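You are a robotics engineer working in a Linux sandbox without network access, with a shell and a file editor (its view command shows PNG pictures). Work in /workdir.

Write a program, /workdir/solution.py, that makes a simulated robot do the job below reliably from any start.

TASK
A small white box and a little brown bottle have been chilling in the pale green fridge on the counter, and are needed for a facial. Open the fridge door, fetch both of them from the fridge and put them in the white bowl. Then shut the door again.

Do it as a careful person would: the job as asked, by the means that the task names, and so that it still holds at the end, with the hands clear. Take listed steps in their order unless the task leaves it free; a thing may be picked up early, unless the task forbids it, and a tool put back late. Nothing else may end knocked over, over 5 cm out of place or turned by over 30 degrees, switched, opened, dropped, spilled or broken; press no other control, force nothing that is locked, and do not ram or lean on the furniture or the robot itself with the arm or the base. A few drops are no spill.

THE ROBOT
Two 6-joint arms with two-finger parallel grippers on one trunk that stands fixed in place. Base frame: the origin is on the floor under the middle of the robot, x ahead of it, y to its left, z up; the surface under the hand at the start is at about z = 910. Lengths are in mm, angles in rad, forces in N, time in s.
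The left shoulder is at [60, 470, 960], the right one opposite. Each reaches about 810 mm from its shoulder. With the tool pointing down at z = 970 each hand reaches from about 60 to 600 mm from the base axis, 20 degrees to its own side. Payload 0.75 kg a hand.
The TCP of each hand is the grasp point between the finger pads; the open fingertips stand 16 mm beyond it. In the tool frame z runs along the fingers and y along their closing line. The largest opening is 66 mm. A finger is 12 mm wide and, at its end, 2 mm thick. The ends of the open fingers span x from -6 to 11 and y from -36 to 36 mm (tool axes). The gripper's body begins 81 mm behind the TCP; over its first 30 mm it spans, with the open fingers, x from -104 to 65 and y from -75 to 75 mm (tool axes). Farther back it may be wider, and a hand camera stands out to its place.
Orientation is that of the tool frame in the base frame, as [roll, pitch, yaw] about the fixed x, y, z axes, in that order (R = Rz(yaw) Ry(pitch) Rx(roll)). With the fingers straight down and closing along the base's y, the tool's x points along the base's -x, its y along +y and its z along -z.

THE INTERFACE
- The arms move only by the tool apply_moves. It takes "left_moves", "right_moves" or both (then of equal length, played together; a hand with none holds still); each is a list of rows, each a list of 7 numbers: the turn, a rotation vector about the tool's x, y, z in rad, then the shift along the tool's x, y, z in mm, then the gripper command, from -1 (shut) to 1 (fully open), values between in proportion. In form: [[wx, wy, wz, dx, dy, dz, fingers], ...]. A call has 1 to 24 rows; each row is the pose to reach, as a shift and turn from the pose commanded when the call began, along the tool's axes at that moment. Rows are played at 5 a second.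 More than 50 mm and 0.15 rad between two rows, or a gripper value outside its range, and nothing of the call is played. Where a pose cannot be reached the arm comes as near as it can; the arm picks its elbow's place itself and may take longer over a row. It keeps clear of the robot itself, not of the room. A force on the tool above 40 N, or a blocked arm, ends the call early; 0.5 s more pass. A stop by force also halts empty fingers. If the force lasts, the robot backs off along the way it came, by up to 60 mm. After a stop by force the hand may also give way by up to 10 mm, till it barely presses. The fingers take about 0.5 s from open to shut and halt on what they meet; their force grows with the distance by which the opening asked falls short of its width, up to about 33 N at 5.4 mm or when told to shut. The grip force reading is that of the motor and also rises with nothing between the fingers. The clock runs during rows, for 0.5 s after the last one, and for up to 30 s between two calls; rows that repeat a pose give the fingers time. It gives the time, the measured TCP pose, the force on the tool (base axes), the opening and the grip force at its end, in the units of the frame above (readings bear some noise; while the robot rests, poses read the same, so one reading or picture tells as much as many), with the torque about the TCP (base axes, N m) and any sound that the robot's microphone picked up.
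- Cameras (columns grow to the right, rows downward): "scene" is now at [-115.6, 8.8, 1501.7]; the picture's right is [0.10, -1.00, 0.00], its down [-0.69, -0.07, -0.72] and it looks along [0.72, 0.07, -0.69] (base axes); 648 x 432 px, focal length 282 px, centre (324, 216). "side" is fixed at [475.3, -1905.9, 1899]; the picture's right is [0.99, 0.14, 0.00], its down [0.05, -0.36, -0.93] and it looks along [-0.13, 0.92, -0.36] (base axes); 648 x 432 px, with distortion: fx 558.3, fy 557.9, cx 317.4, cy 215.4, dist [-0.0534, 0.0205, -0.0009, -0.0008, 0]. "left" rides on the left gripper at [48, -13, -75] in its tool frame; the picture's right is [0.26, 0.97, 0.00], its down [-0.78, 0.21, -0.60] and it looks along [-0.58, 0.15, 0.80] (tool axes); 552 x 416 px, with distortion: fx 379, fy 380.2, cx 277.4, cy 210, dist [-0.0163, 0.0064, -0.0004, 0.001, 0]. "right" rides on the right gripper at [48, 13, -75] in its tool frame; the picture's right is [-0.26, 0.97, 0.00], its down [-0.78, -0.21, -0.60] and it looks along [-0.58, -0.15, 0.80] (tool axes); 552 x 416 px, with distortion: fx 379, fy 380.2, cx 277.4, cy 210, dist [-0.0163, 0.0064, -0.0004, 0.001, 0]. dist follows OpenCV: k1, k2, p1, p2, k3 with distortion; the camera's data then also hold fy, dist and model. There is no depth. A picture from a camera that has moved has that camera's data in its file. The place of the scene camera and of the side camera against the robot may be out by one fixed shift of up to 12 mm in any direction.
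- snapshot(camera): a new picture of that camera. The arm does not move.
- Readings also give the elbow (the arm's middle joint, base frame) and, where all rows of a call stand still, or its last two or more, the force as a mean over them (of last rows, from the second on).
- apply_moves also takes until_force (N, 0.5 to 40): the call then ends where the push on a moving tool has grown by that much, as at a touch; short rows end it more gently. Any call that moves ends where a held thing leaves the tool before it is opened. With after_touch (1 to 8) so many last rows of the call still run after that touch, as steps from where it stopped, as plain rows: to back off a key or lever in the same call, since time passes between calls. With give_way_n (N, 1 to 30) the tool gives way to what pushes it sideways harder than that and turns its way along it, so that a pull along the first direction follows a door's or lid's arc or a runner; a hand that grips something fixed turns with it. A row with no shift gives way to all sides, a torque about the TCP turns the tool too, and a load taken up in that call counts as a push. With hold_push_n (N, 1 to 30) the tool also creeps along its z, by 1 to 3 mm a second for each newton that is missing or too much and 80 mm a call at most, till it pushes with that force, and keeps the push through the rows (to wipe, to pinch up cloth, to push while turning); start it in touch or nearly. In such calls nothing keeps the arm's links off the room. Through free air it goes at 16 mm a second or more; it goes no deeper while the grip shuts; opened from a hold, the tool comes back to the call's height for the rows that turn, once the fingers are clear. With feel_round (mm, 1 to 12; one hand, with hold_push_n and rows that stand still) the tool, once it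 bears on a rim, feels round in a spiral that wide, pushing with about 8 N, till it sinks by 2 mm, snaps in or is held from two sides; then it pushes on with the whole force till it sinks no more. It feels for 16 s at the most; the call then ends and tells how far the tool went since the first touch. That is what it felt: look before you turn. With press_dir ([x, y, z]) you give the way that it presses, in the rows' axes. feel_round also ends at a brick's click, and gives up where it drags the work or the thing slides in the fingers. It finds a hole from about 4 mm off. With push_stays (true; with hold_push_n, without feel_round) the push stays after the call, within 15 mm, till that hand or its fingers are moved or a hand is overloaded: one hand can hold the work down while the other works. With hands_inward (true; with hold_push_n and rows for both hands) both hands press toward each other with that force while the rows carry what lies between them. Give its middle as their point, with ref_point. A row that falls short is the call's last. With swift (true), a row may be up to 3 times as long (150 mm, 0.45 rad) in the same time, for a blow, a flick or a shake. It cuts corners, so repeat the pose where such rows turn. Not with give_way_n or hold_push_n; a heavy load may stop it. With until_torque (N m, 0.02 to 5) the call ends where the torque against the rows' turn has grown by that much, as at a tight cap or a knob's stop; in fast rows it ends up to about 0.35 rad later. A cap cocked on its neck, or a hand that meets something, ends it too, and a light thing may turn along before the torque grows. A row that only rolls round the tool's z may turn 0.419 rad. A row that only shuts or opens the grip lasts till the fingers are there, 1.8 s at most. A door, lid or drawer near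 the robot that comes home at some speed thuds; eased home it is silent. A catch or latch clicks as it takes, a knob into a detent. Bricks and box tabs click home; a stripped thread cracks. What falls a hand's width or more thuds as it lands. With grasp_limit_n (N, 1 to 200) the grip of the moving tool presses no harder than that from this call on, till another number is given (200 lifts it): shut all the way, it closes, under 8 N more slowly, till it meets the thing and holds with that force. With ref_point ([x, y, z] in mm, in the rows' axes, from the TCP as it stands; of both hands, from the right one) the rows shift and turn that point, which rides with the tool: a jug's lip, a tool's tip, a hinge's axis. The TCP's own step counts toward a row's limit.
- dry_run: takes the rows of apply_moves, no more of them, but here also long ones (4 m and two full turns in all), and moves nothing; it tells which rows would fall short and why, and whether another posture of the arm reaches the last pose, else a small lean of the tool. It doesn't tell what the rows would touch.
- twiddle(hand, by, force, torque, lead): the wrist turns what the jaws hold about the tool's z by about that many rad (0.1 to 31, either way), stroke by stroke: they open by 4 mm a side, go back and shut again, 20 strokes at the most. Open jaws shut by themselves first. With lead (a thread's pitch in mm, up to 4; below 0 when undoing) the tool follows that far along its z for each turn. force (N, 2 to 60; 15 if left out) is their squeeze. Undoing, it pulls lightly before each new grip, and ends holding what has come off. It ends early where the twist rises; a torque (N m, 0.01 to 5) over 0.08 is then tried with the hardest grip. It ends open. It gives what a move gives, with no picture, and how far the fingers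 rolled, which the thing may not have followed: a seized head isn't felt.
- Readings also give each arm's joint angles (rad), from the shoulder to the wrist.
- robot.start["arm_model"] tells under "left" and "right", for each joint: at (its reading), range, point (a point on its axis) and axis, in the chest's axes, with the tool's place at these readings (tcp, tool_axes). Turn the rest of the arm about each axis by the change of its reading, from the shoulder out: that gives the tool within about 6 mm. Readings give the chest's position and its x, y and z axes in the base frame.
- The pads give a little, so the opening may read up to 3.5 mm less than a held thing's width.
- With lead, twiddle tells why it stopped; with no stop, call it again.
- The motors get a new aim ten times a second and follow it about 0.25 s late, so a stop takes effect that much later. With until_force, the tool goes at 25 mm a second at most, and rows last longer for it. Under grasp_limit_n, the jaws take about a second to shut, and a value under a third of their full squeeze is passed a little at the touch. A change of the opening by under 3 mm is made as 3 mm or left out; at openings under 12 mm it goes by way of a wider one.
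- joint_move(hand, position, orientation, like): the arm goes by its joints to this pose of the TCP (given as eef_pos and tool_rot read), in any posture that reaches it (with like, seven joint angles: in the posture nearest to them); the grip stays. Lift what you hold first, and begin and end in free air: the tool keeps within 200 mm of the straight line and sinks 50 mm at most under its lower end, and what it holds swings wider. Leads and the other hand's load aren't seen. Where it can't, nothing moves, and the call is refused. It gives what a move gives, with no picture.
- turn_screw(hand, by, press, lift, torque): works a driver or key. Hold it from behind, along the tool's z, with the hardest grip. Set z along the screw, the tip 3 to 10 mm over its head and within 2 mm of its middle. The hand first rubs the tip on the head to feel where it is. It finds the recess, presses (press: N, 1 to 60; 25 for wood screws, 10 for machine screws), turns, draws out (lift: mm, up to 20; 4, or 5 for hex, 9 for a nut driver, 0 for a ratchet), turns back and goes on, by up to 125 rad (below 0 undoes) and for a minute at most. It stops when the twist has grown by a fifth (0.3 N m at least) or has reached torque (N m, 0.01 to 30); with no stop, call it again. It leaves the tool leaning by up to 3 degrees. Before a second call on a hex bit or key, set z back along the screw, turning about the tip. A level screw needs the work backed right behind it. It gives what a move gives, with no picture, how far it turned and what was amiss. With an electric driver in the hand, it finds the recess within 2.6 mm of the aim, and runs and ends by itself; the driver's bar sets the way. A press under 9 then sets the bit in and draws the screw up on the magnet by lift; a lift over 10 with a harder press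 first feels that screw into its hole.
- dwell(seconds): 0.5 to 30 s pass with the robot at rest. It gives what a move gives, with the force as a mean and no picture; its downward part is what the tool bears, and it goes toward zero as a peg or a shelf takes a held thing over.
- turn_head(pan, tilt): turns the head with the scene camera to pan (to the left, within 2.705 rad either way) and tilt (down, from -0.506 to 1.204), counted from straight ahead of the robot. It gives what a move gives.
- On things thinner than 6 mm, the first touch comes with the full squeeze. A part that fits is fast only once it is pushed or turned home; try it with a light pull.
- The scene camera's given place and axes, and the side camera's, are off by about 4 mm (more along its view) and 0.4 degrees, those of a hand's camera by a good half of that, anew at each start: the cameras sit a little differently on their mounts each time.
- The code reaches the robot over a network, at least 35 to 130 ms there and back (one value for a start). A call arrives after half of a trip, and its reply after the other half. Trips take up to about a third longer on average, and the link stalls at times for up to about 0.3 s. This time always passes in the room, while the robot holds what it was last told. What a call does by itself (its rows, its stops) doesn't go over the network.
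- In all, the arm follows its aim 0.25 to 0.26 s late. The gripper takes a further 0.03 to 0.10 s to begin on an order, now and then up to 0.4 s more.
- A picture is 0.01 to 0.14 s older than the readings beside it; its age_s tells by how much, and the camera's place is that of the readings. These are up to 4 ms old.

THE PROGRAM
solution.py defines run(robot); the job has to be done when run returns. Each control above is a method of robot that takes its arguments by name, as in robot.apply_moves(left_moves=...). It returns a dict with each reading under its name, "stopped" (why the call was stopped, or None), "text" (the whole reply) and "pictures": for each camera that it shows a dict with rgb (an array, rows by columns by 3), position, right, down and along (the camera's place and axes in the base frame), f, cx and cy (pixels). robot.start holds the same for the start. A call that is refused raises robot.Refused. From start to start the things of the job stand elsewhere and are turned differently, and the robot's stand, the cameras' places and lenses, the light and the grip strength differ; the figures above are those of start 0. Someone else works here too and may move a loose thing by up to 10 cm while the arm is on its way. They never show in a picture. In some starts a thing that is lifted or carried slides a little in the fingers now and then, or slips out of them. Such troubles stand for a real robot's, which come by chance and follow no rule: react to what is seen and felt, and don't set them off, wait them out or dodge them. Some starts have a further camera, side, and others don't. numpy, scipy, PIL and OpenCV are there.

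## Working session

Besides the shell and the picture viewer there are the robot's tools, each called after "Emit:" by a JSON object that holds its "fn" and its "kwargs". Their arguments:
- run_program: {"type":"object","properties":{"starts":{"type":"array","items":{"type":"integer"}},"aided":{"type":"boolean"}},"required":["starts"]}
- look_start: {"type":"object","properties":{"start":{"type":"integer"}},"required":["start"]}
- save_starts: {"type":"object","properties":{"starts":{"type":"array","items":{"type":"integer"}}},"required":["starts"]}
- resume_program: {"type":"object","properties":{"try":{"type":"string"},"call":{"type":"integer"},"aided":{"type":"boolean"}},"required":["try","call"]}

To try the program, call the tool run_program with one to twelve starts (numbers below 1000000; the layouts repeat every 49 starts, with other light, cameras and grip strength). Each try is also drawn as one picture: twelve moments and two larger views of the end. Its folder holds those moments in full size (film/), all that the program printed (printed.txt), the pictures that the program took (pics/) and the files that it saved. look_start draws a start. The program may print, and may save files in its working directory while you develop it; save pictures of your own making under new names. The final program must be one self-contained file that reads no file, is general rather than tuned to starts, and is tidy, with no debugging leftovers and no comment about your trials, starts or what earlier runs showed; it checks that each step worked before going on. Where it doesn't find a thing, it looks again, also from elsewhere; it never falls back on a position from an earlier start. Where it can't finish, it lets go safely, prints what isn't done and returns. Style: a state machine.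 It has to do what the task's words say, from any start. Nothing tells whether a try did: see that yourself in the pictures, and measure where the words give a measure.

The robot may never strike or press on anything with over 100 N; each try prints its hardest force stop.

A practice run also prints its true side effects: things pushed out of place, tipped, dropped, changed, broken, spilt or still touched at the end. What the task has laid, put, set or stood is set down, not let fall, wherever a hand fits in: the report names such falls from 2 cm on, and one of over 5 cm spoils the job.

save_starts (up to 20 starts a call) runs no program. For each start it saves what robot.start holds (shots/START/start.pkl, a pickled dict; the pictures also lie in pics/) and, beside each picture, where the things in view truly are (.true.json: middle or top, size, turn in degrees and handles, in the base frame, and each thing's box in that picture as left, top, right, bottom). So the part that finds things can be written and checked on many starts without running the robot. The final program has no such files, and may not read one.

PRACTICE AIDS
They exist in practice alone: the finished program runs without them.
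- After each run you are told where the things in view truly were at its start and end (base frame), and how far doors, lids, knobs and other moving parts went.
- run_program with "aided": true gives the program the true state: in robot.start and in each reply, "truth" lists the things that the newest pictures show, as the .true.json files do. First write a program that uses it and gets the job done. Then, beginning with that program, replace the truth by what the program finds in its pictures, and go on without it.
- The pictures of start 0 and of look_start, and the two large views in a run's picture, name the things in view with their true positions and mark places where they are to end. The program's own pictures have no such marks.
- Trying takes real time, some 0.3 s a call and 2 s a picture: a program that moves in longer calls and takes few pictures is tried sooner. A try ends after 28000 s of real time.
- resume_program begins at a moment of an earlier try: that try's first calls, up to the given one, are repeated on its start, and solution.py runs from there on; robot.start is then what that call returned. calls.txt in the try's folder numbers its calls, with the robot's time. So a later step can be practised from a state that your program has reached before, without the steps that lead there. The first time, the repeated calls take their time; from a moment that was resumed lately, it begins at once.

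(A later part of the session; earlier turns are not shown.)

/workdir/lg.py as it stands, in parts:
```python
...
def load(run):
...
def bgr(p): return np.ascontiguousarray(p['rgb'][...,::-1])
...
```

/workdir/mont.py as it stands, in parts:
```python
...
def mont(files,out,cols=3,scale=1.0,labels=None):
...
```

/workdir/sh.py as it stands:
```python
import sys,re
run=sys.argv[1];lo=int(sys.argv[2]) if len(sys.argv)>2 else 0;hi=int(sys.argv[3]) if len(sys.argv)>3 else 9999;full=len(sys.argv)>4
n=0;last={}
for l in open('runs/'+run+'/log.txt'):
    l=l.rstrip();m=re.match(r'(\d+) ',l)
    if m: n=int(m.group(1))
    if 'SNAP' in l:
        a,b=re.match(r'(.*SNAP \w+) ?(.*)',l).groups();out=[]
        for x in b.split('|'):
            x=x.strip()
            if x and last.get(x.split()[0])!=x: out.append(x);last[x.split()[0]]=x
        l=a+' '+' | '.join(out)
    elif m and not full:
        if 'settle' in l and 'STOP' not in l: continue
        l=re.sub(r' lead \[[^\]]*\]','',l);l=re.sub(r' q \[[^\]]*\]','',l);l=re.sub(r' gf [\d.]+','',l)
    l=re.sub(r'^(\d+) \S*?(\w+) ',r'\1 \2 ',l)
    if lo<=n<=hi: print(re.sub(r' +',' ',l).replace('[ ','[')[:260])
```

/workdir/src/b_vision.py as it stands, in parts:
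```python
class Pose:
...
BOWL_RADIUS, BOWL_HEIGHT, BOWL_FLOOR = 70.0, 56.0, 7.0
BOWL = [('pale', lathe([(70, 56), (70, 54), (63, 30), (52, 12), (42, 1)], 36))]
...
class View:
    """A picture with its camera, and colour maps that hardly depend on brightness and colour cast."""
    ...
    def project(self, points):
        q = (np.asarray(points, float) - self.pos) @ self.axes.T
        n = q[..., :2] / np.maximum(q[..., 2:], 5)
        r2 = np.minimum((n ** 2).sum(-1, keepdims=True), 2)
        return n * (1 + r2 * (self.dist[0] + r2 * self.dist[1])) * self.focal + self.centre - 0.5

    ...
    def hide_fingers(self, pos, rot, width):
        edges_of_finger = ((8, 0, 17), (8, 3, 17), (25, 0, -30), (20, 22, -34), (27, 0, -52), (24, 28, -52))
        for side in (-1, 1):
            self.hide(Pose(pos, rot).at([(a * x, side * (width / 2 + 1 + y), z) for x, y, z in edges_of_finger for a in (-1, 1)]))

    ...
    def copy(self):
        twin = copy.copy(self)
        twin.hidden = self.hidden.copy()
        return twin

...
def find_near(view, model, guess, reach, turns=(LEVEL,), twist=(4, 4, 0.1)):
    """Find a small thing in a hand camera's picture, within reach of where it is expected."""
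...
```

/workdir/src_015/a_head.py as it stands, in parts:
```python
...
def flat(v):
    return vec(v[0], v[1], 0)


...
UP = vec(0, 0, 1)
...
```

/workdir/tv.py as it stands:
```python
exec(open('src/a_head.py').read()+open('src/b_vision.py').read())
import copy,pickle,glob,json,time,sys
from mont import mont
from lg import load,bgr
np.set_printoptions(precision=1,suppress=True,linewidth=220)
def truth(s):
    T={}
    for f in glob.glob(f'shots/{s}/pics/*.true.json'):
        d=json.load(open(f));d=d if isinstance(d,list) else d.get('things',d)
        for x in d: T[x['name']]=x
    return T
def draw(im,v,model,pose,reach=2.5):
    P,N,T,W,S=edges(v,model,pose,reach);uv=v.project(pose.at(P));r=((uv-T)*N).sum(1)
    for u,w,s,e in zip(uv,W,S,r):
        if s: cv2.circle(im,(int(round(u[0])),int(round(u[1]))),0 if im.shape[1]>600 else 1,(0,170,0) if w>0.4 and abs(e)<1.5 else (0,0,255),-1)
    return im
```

View /workdir/m.png

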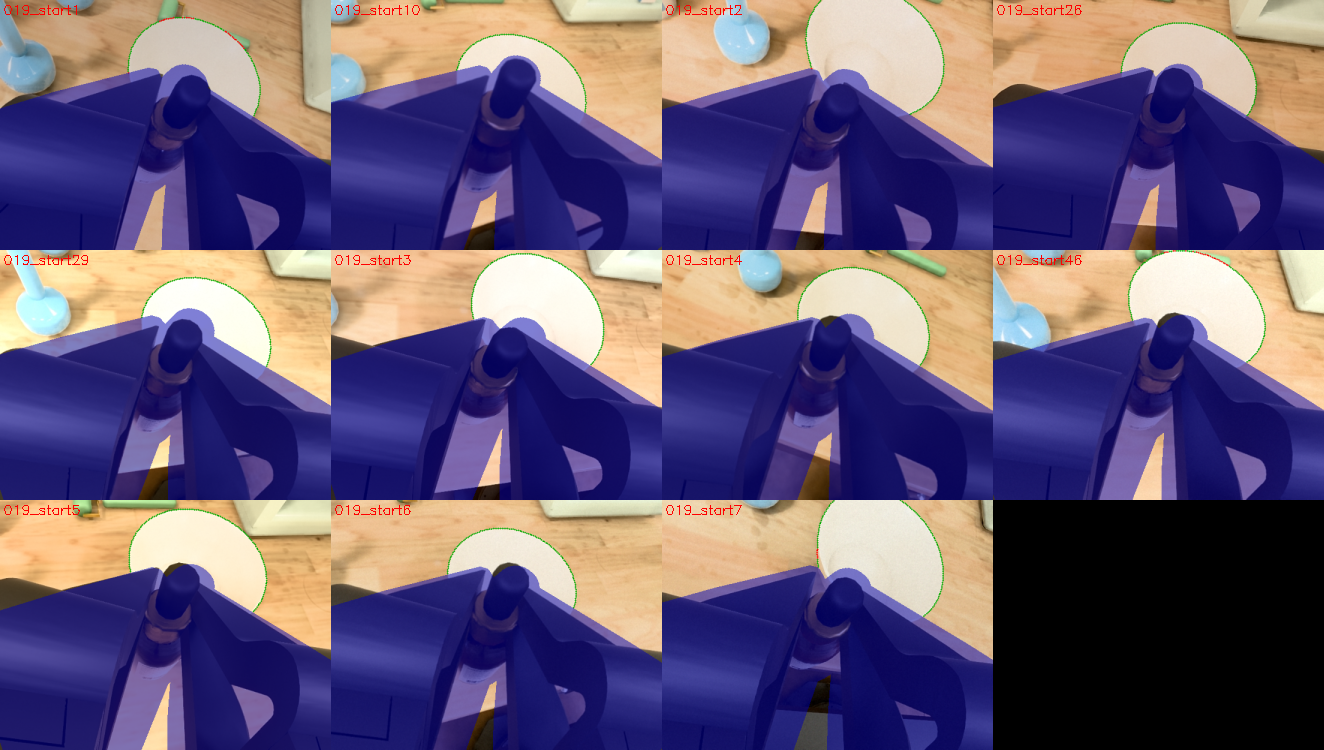

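```bash
cd /workdir && for s in 1 4; do python3 sh.py 019_start$s 0 999 full | sed -n '/== open_door/,/== find_item/p' | grep -v settle | sed 's/ q \[[^]]*\]//; s/gf [0-9.]*//' | tail -22;  python3 sh.py 019_start$s | grep -E 'see_cab|fridge \[' ; python3 sh.py 019_start$s 0 999 full| sed -n '/== shut_door/,$p'| sed 's/ q \[[^]]*\]//; s/gf [0-9.]*//'; echo; done
```

```text
 advance 3.0 T 12.0
25 unlatch r t38 at [466.4 99.6 1054.5] err [23.7 -13. -2.7] lead [0. 0. 5.7] F [13.5 8.1 3.7] w 11.7 
 advance 8.1 T 8.2
26 unlatch r t38 at [462.8 99.3 1054.5] err [27. -16.3 -2.7] lead [0. 0. 5.7] F [14.2 7.3 4.3] w 11.7 
 advance 11.7 T 9.2
27 unlatch r t39 at [455.6 98.4 1054.7] err [15.1 -8.7 -2.6] lead [0. 0. 5.7] F [8.4 10.2 4.3] w 11.7 
 advance 18.9 T 2.8
28 unlatch r t40 at [449.7 96.8 1054.9] err [8.9 -4.1 -2.4] lead [0. 0. 5.7] F [7.6 12.7 4.1] w 11.7 
 advance 24.8 T 0.9
29 unlatch r t41 at [444.4 95.7 1054.9] err [3.3 1.2 -2.4] lead [0. 0. 5.7] F [7.1 15.6 3.4] w 11.7 
 advance 30.1 T -0.9
30 overview SNAP scene door [495, 2, 1070] 7.1 | fridge [669, 0, 1065] -90.0
 see_bowl [492.8 321.5 910. ] q0.88 s0.70
 see_cabinet [676.7 13.6 910. ] 1.3 q0.57 s0.31
 slid 2.7
31 swing r t43 at [326.4 31.8 1055.2] err [0.7 5.5 -2.4] lead [0. 0. 5.7] F [5.2 15.1 4.4] w 11.7 
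32 swing r t45 at [261.1 -87.3 1057.1] err [-2.8 5.6 -0.5] lead [0. 0. 5.7] F [1.8 12.5 3.4] w 11.7 
33 swing r t47 at [262.2 -187.4 1060.4] err [-1.8 2.7 2.8] lead [0. 0. 5.7] F [4.8 7.3 5.9] w 11.7 
34 grip r t49 at [262.2 -187.7 1060.6] err [-1.8 2.4 3. ] lead [0. 0. 5.7] F [-3.3 -2.5 -0.6] w 25.5 
35 release_fridge l t52 at [483.6 222. 1307.2] err [9.8 -4. -62.8] lead [0. 0. 4.] F [13.9 -7. 10.8] w 0.0 
36 joint_move l t54 at [264.6 448. 1201.7] err [-209.2 222. -168.3] lead [0. 0. 4.] F [8.1 -1.4 10.6] w 0.0 
== find_item
 fridge [672.1 16.3 910. ] -0.1 q0.96 s0.66
7 look SNAP left fridge [670, 0, 1065] -90.0
30 overview SNAP scene door [495, 2, 1070] 7.1 | fridge [669, 0, 1065] -90.0
 see_cabinet [676.7 13.6 910. ] 1.3 q0.57 s0.31
 see_cabinet [672.4 19.9 910. ] 0.1 q0.86 s0.53
 see_cabinet [673.1 19.6 910. ] -0.2 q0.84 s0.51
 see_cabinet [673.6 19.9 910. ] -0.1 q0.82 s0.50
113 overview SNAP scene door [512, -22, 1070] 0.0 | fridge [668, 1, 1065] -90.0
 see_cabinet [670.9 3.1 910. ] 8.0 q0.85 s0.48
== shut_door
98 joint_move l t125 at [259.2 450.1 1200.2] err [-20.8 150.1 0.2] lead [0. 0. 4.] F [-7.6 -0.5 -14.9] w 66.0 
99 grip r t127 at [262.3 -187.3 1060.4] err [-1.7 2.8 2.8] lead [0. 0. 5.7] F [0.5 2.5 0.3] w 11.7 
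 anchor [-0. 3.5 0. ] shift [-2.4 -25.9 0. ] angle 95.0
100 swing r t129 at [270.2 -57.2 1056.3] err [-2.3 -3.8 -1.3] lead [0. 0. 5.7] F [-6.8 -11.6 0. ] w 11.7 
101 swing r t131 at [348.4 51.4 1055.5] err [-3.7 -3.3 -2. ] lead [0. 0. 5.7] F [-7.1 -13.5 0.2] w 10.9 
102 swing r t133 at [446. 98.4 1057.8] err [-1.4 -1.1 0.6] lead [0. 0. 5.7] F [-8.2 -15.9 2.4] w 9.1 
103 press_home r t134 at [452.8 99.8 1057.9] err [-0.8 -1. 0.7] lead [0. 0. 5.7] F [-7.8 -16. 3. ] w 8.8 
104 press_home r t135 at [457.8 100.9 1058. ] err [-0.8 -0.8 0.8] lead [0. 0. 5.7] F [-8.8 -16.6 2.6] w 8.8 
105 press_home r t136 at [463.6 101.7 1057.9] err [-0.1 -0.8 0.7] lead [0. 0. 5.7] F [-6.7 -14.8 2.9] w 8.8 
106 press_home r t136 at [469.6 102.6 1058. ] err [-3.6 1.7 0.8] lead [0. 0. 5.7] F [-7.5 -14.2 2.5] w 8.8 
107 press_home r t137 at [476.7 103.2 1058.5] err [-5.9 4. 1.4] lead [0. 0. 5.7] F [-4.6 -5. 2. ] w 8.8 
108 press_home r t138 at [480.2 104.4 1058.1] err [-11.9 7. 1. ] lead [0. 0. 5.7] F [-18.8 -20.9 3. ] w 8.8  heard: click
109 relax r t139 at [479.8 104.2 1058.2] err [-0.4 -0.2 1.1] lead [0. 0. 5.7] F [-5.6 -11.6 2. ] w 8.8 
110 grip r t141 at [479.4 104.4 1057.3] err [-0.8 0. 0.2] lead [0. 0. 5.7] F [-0.7 0.9 -0.2] w 35.6 
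111 leave_handle r t143 at [410.2 58.5 1070. ] err [3.9 4.3 -17.9] lead [0. 0. 5.7] F [9.3 16.7 -3.1] w 35.6 
112 joint_move r t146 at [264.6 -449. 1201.2] err [-141.7 -503.2 113.3] lead [0. 0. 4.] F [8.6 2.1 9.4] w 35.6 
113 overview SNAP scene door [512, -22, 1070] 0.0 | fridge [668, 1, 1065] -90.0
 see_door [512.7 -138.8 910. ] 4.8 q0.71 s0.50
 see_cabinet [670.9 3.1 910. ] 8.0 q0.85 s0.48
 shut? click True angle -3.1
== finish

 advance 10.8 T 12.1
29 unlatch r t40 at [458. 155.8 1056. ] err [47. -26.4 -1.1] lead [0. 0. 8.] F [16.5 2.6 3.7] w 9.1 
 advance 12.5 T 13.4
30 unlatch r t41 at [456.1 155.5 1056.2] err [52. -29.6 -0.9] lead [0. 0. 8.] F [15.1 -4.6 2.8] w 9.1 
 advance 14.4 T 15.4
31 unlatch r t42 at [450.9 157.1 1056.1] err [28.2 -14.9 -1. ] lead [0. 0. 8.] F [10.6 8.9 3.1] w 9.1 
 advance 19.6 T 5.3
32 unlatch r t43 at [445.2 155.8 1056. ] err [15.3 -6.5 -1.2] lead [0. 0. 8.] F [8.8 13. 2. ] w 9.1 
 advance 25.3 T 1.9
33 unlatch r t44 at [440. 154.7 1055.9] err [2.9 2.3 -1.3] lead [0. 0. 8.] F [6.7 16.9 1.6] w 8.7 
 advance 30.5 T -1.7
34 overview SNAP scene door [493, 51, 1070] 7.2 | fridge [667, 51, 1065] -90.0
 see_bowl [420.4 375.5 910. ] q1.00 s0.68
 see_cabinet [680.3 43.5 910. ] 0.8 q0.57 s0.31
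 slid 1.8
35 swing r t47 at [324. 90.1 1053.7] err [2.3 5.8 -3.9] lead [0. 0. 8.] F [7.4 19. 4.4] w 8.7 
36 swing r t49 at [260.8 -30.1 1053.4] err [1. 4.8 -4.2] lead [0. 0. 8.] F [5.8 15.2 1.2] w 8.4 
37 swing r t51 at [262. -129.1 1052.4] err [2.1 3. -5.2] lead [0. 0. 8.] F [9.7 13.3 0.4] w 8.4 
38 grip r t52 at [262.4 -130.4 1055.9] err [2.5 1.7 -1.7] lead [0. 0. 8.] F [5. 5.9 -3.8] w 26.2 
39 release_fridge l t54 at [465.5 258.3 1306.7] err [9.2 -4.4 -63.3] lead [0. 0. 4.] F [11.8 -4.6 11. ] w 0.0 
40 joint_move l t56 at [264.4 448. 1202.1] err [-191.9 185.3 -167.9] lead [0. 0. 4.] F [7.4 -2. 10.1] w 0.0 
== find_item
 fridge [676.4 45.3 910. ] -0.1 q0.95 s0.66
7 look SNAP left fridge [670, 50, 1065] -90.0
34 overview SNAP scene door [493, 51, 1070] 7.2 | fridge [667, 51, 1065] -90.0
 see_cabinet [680.3 43.5 910. ] 0.8 q0.57 s0.31
 see_cabinet [675.4 49.2 910. ] 0.1 q0.87 s0.53
 see_cabinet [675.3 48.9 910. ] -0.1 q0.86 s0.51
 see_cabinet [676.2 49.4 910. ] 0.1 q0.84 s0.50
113 overview SNAP scene door [516, 21, 1070] 0.0 | fridge [667, 51, 1065] -89.0
 see_cabinet [679.4 29.8 910. ] 10.0 q0.85 s0.48
== shut_door
100 joint_move l t126 at [259.6 449.7 1200.2] err [-20.4 149.7 0.2] lead [0. 0. 4.] F [-5.9 -1.2 -13.1] w 66.1 
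101 grip r t128 at [261. -132. 1060.3] err [1.1 0.1 2.7] lead [0. 0. 8.] F [2.7 4.2 3.2] w 9.1 
 anchor [-2.6 -0.4 0. ] shift [-7. 3.6 0. ] angle 95.6
102 swing r t130 at [268.6 -1. 1061.2] err [-1.2 -3.1 3.6] lead [0. 0. 8.] F [-6.4 -14.3 0.6] w 8.7 
103 swing r t132 at [345. 109.4 1062.8] err [-3. -1.8 5.3] lead [0. 0. 8.] F [-8.7 -17.5 0.1] w 8.4 
104 swing r t135 at [444.5 157.6 1064.7] err [-0.7 -0.1 7.5] lead [0. 0. 8.] F [-8.3 -20. 6.4] w 8.4 
105 press_home r t135 at [450.9 158.7 1064.8] err [-0.5 -0.3 7.6] lead [0. 0. 8.] F [-8.8 -20.1 6.4] w 8.4 
106 press_home r t136 at [455.6 159.8 1064.9] err [-0.8 -0.1 7.8] lead [0. 0. 8.] F [-8.8 -20.5 6.6] w 8.4 
107 press_home r t137 at [461.3 160.5 1065.2] err [-0.1 -0.3 8.1] lead [0. 0. 8.] F [-8. -19. 7.1] w 8.4 
108 press_home r t138 at [469.9 160.4 1065.2] err [-1.1 1.1 8.1] lead [0. 0. 8.] F [-0.4 -5.8 6.3] w 8.4  heard: click
109 relax r t139 at [470.6 160.6 1064.7] err [0.7 0.2 7.6] lead [0. 0. 8.] F [-4.4 -10.7 6.3] w 8.4 
110 grip r t141 at [467.5 162.7 1064.6] err [-2.4 2.3 7.5] lead [0. 0. 8.] F [-4.2 -4.6 -1.1] w 36.1 
111 leave_handle r t142 at [405.9 107.8 1066.6] err [4.2 5.5 -19.5] lead [0. 0. 8.] F [10. 20.8 -1.9] w 36.5 
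112 joint_move r t146 at [264.8 -449.3 1201.6] err [-136.9 -551.6 115.5] lead [0. 0. 4.] F [8.5 3.8 11.1] w 36.5 
113 overview SNAP scene door [516, 21, 1070] 0.0 | fridge [667, 51, 1065] -89.0
 see_door [526.9 -117.8 910. ] 7.1 q0.72 s0.51
 see_cabinet [679.4 29.8 910. ] 10.0 q0.85 s0.48
 shut? click True angle -2.9
== finish
```

```bash
cd /workdir && head -30 runs/019_start48/log.txt | cut -c1-420; grep -h -i "short\|reach" runs/019_*/log.txt | cut -c1-60,200-420 | head -30
```

```text
== survey
1 survey.park.travel l t2 at [ 260.9  453.7 1203. ] err [0.9 3.7 3. ] lead [0. 0. 4.] F [ 7.4 -2.4 11.5] w 66.1 gf 0.1 q [0.1, -0.56, 0.0, 1.6, -0.02, 1.84, 0.09] 
2 survey.park.travel r t4 at [ 262.3 -450.3 1201.2] err [ 2.3 -0.3  1.2] lead [0. 0. 4.] F [ 4.5 -0.3  4.5] w 66.1 gf 0.0 q [0.13, -0.55, 0.0, 1.6, -0.03, 1.85, 0.12] 
4 survey.overviews.overview SNAP scene door [563, 51, 1070] 0.0 | bowl [463, 212, 938] -107.0 |
   fridge [719.8  51.4 910. ] -0.2 q0.79 s0.63
   see_bowl [464.7 212.6 910. ] q1.00 s0.68
5 survey.sight_bowl l t10 at [ 381.2  277.7 1104.2] err [-38.8  59.2  44.2] lead [0. 0. 4.] F [-1.7  2.2  5.4] w 66.1 gf 0.0 q [0.6, -0.52, 0.0, 2.28, -0.38, 0.3, 3.04] 
6 survey.sight_bowl l t11 at [ 381.5  277.2 1104.2] err [-38.5  58.7  44.2] lead [0. 0. 4.] F [0.9 1.6 7.4] w 66.1 gf 0.0 q [0.6, -0.52, 0.0, 2.29, -0.41, 0.29, 3.07] 
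7 survey.sight_bowl.look SNAP left door [563, 51, 1070] 0.0 | bowl [463, 212, 938] -107.0 | fridge [720, 50, 1065] -90.0 |
   sight_bowl [-4.1  1.1  1.3] q0.99
== clear_way
   lack 35.7
8 park.travel.joint_move l t14 at [ 263.9  449.4 1196.8] err [-156.1  230.9  136.8] lead [0. 0. 4.] F [ 2.1 -2.3 -6.7] w 66.1 gf 0.1 q [0.13, -0.55, 0.0, 1.62, -0.03, 1.84, 0.12] 
9 clear_way l t16 at [ 447.8  260.3 1077.2] err [-0.2  3.4 -4.1] lead [0. 0. 4.] F [-15.1   9.9  -9.4] w 66.1 gf 0.0 q [0.53, 0.26, 0.0, 1.18, -0.07, 1.66, 0.8] 
10 clear_way.look SNAP left door [563, 51, 1070] 0.0 | bowl [463, 212, 938] -107.0 | fridge [720, 50, 1065] -90.0 |
   rim [-6.3 -9.3  2.6] q0.55
!! clear_way: the hand's camera doesn't show the bowl
== regain_door
11 regain_door.park.travel l t18 at [ 266.5  448.2 1197.9] err [ 6.5 -1.8 -2.1] lead [0. 0. 4.] F [ 5.1 -1.5  3.6] w 66.1 gf 0.1 q [0.14, -0.54, 0.0, 1.61, -0.04, 1.83, 0.13] 
12 regain_door.park.travel r t19 at [ 261.6 -449.9 1202.3] err [1.6 0.1 2.3] lead [0. 0. 4.] F [ 3.8 -0.9  2.4] w 66.1 gf 0.0 q [0.13, -0.55, 0.0, 1.6, -0.04, 1.84, 0.12] 
13 see_door.overviews.overview SNAP scene door [563, 51, 1070] 0.0 | bowl [463, 212, 938] -107.0 | fridge [720, 50, 1065] -90.0 |
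   see_door [550.  -80.1 910. ] -0.5 q0.72 s0.49
   see_cabinet [696.2  51.1 910. ] 0.3 q0.69 s0.34
== clear_way
   lack 35.5
14 clear_way.park.travel l t20 at [ 265.4  449.3 1198.1] err [ 5.4 -0.7 -1.9] lead [0. 0. 4.] F [ 6.6 -2.2  2.9] w 66.1 gf 0.1 q [0.14, -0.55, 0.0, 1.61, -0.04, 1.83, 0.12] 
15 clear_way l t22 at [ 448.   259.5 1077.3] err [ 0.1  2.6 -4. ] lead [0. 0. 4.] F [-14.7   9.9  -9.5] w 66.1 gf 0.1 q [0.53, 0.26, 0.0, 1.17, -0.07, 1.66, 0.8] 
16 clear_way.look SNAP left door [563, 51, 1070] 0.0 | bowl [463, 212, 938] -107.0 | fridge [720, 50, 1065] -90.0 |
   rim [-6.3 -9.2  3.2] q0.56
!! clear_way: the hand's camera doesn't show the bowl
```

```bash
cd /workdir && cat > t25.py <<'E'
from tv import *
RIM=[('pale', BOWL[0][1] - UP * BOWL_HEIGHT)]
ims=[]
r=[r for t,c,r in load('runs/019_start48') if 'clear_way' in t][0]
p,R,w,q=r['arms']['left'];v=View(r['pictures']['left']);v.hide_fingers(p,R,w)
rim=Pose(flat(r['TR']['bowl']['centre'])+UP*966)
s1,q1=find_near(v,RIM,rim,45,twist=(5,5,0.1));print(s1.pos-rim.pos,q1)
ims.append(draw(bgr(r['pictures']['left']),v,RIM,s1))
L=load('runs/019_start46')
for r in [r for t,c,r in L if 'find_item' in t][:2]:
    ims.append(bgr(r['pictures']['scene']))
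r=[r for t,c,r in L if 'pick' in t][0]
ims.append(bgr(r['pictures']['left']))
mont(ims,'m.png',2,1)
E
python3 t25.py
```

```text
[-7.9 -7.2  3.4] 0.5465465465465466
```

View /workdir/m.png

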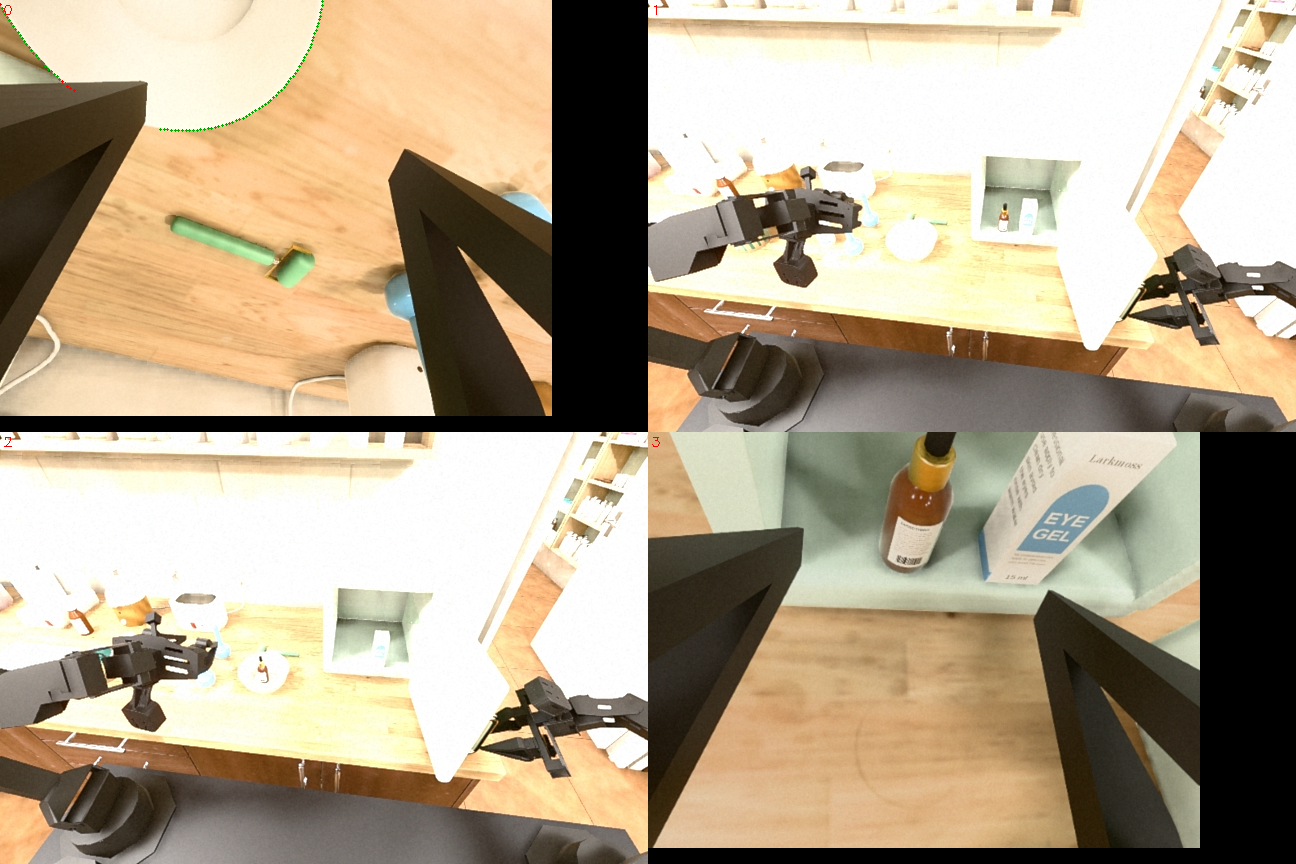

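```bash
cd /workdir && cp -r src src_019 && cat > t26.py <<'E'
from tv import *
ims=[]
for s in (2,7,4,10):
    r=[r for t,c,r in load('runs/019_start%d'%s) if 'find_item' in t][0]
    v=View(r['pictures']['scene']);im=bgr(r['pictures']['scene']).copy()
    for x in range(200,301,25):
        uv=v.project([(x,y,910) for y in (-400,-200,0,200,400,500)]).astype(np.int32);cv2.polylines(im,[uv],False,(255,0,0) if x%100==0 else (0,0,255),1)
    for y in range(-300,501,100):
        uv=v.project([(x,y,910) for x in (200,700)]).astype(np.int32);cv2.polylines(im,[uv],False,(0,160,0),1)
    ims.append(im)
mont(ims,'m.png',2,1.1)
E
python3 t26.py
```

```text
(no output)
```

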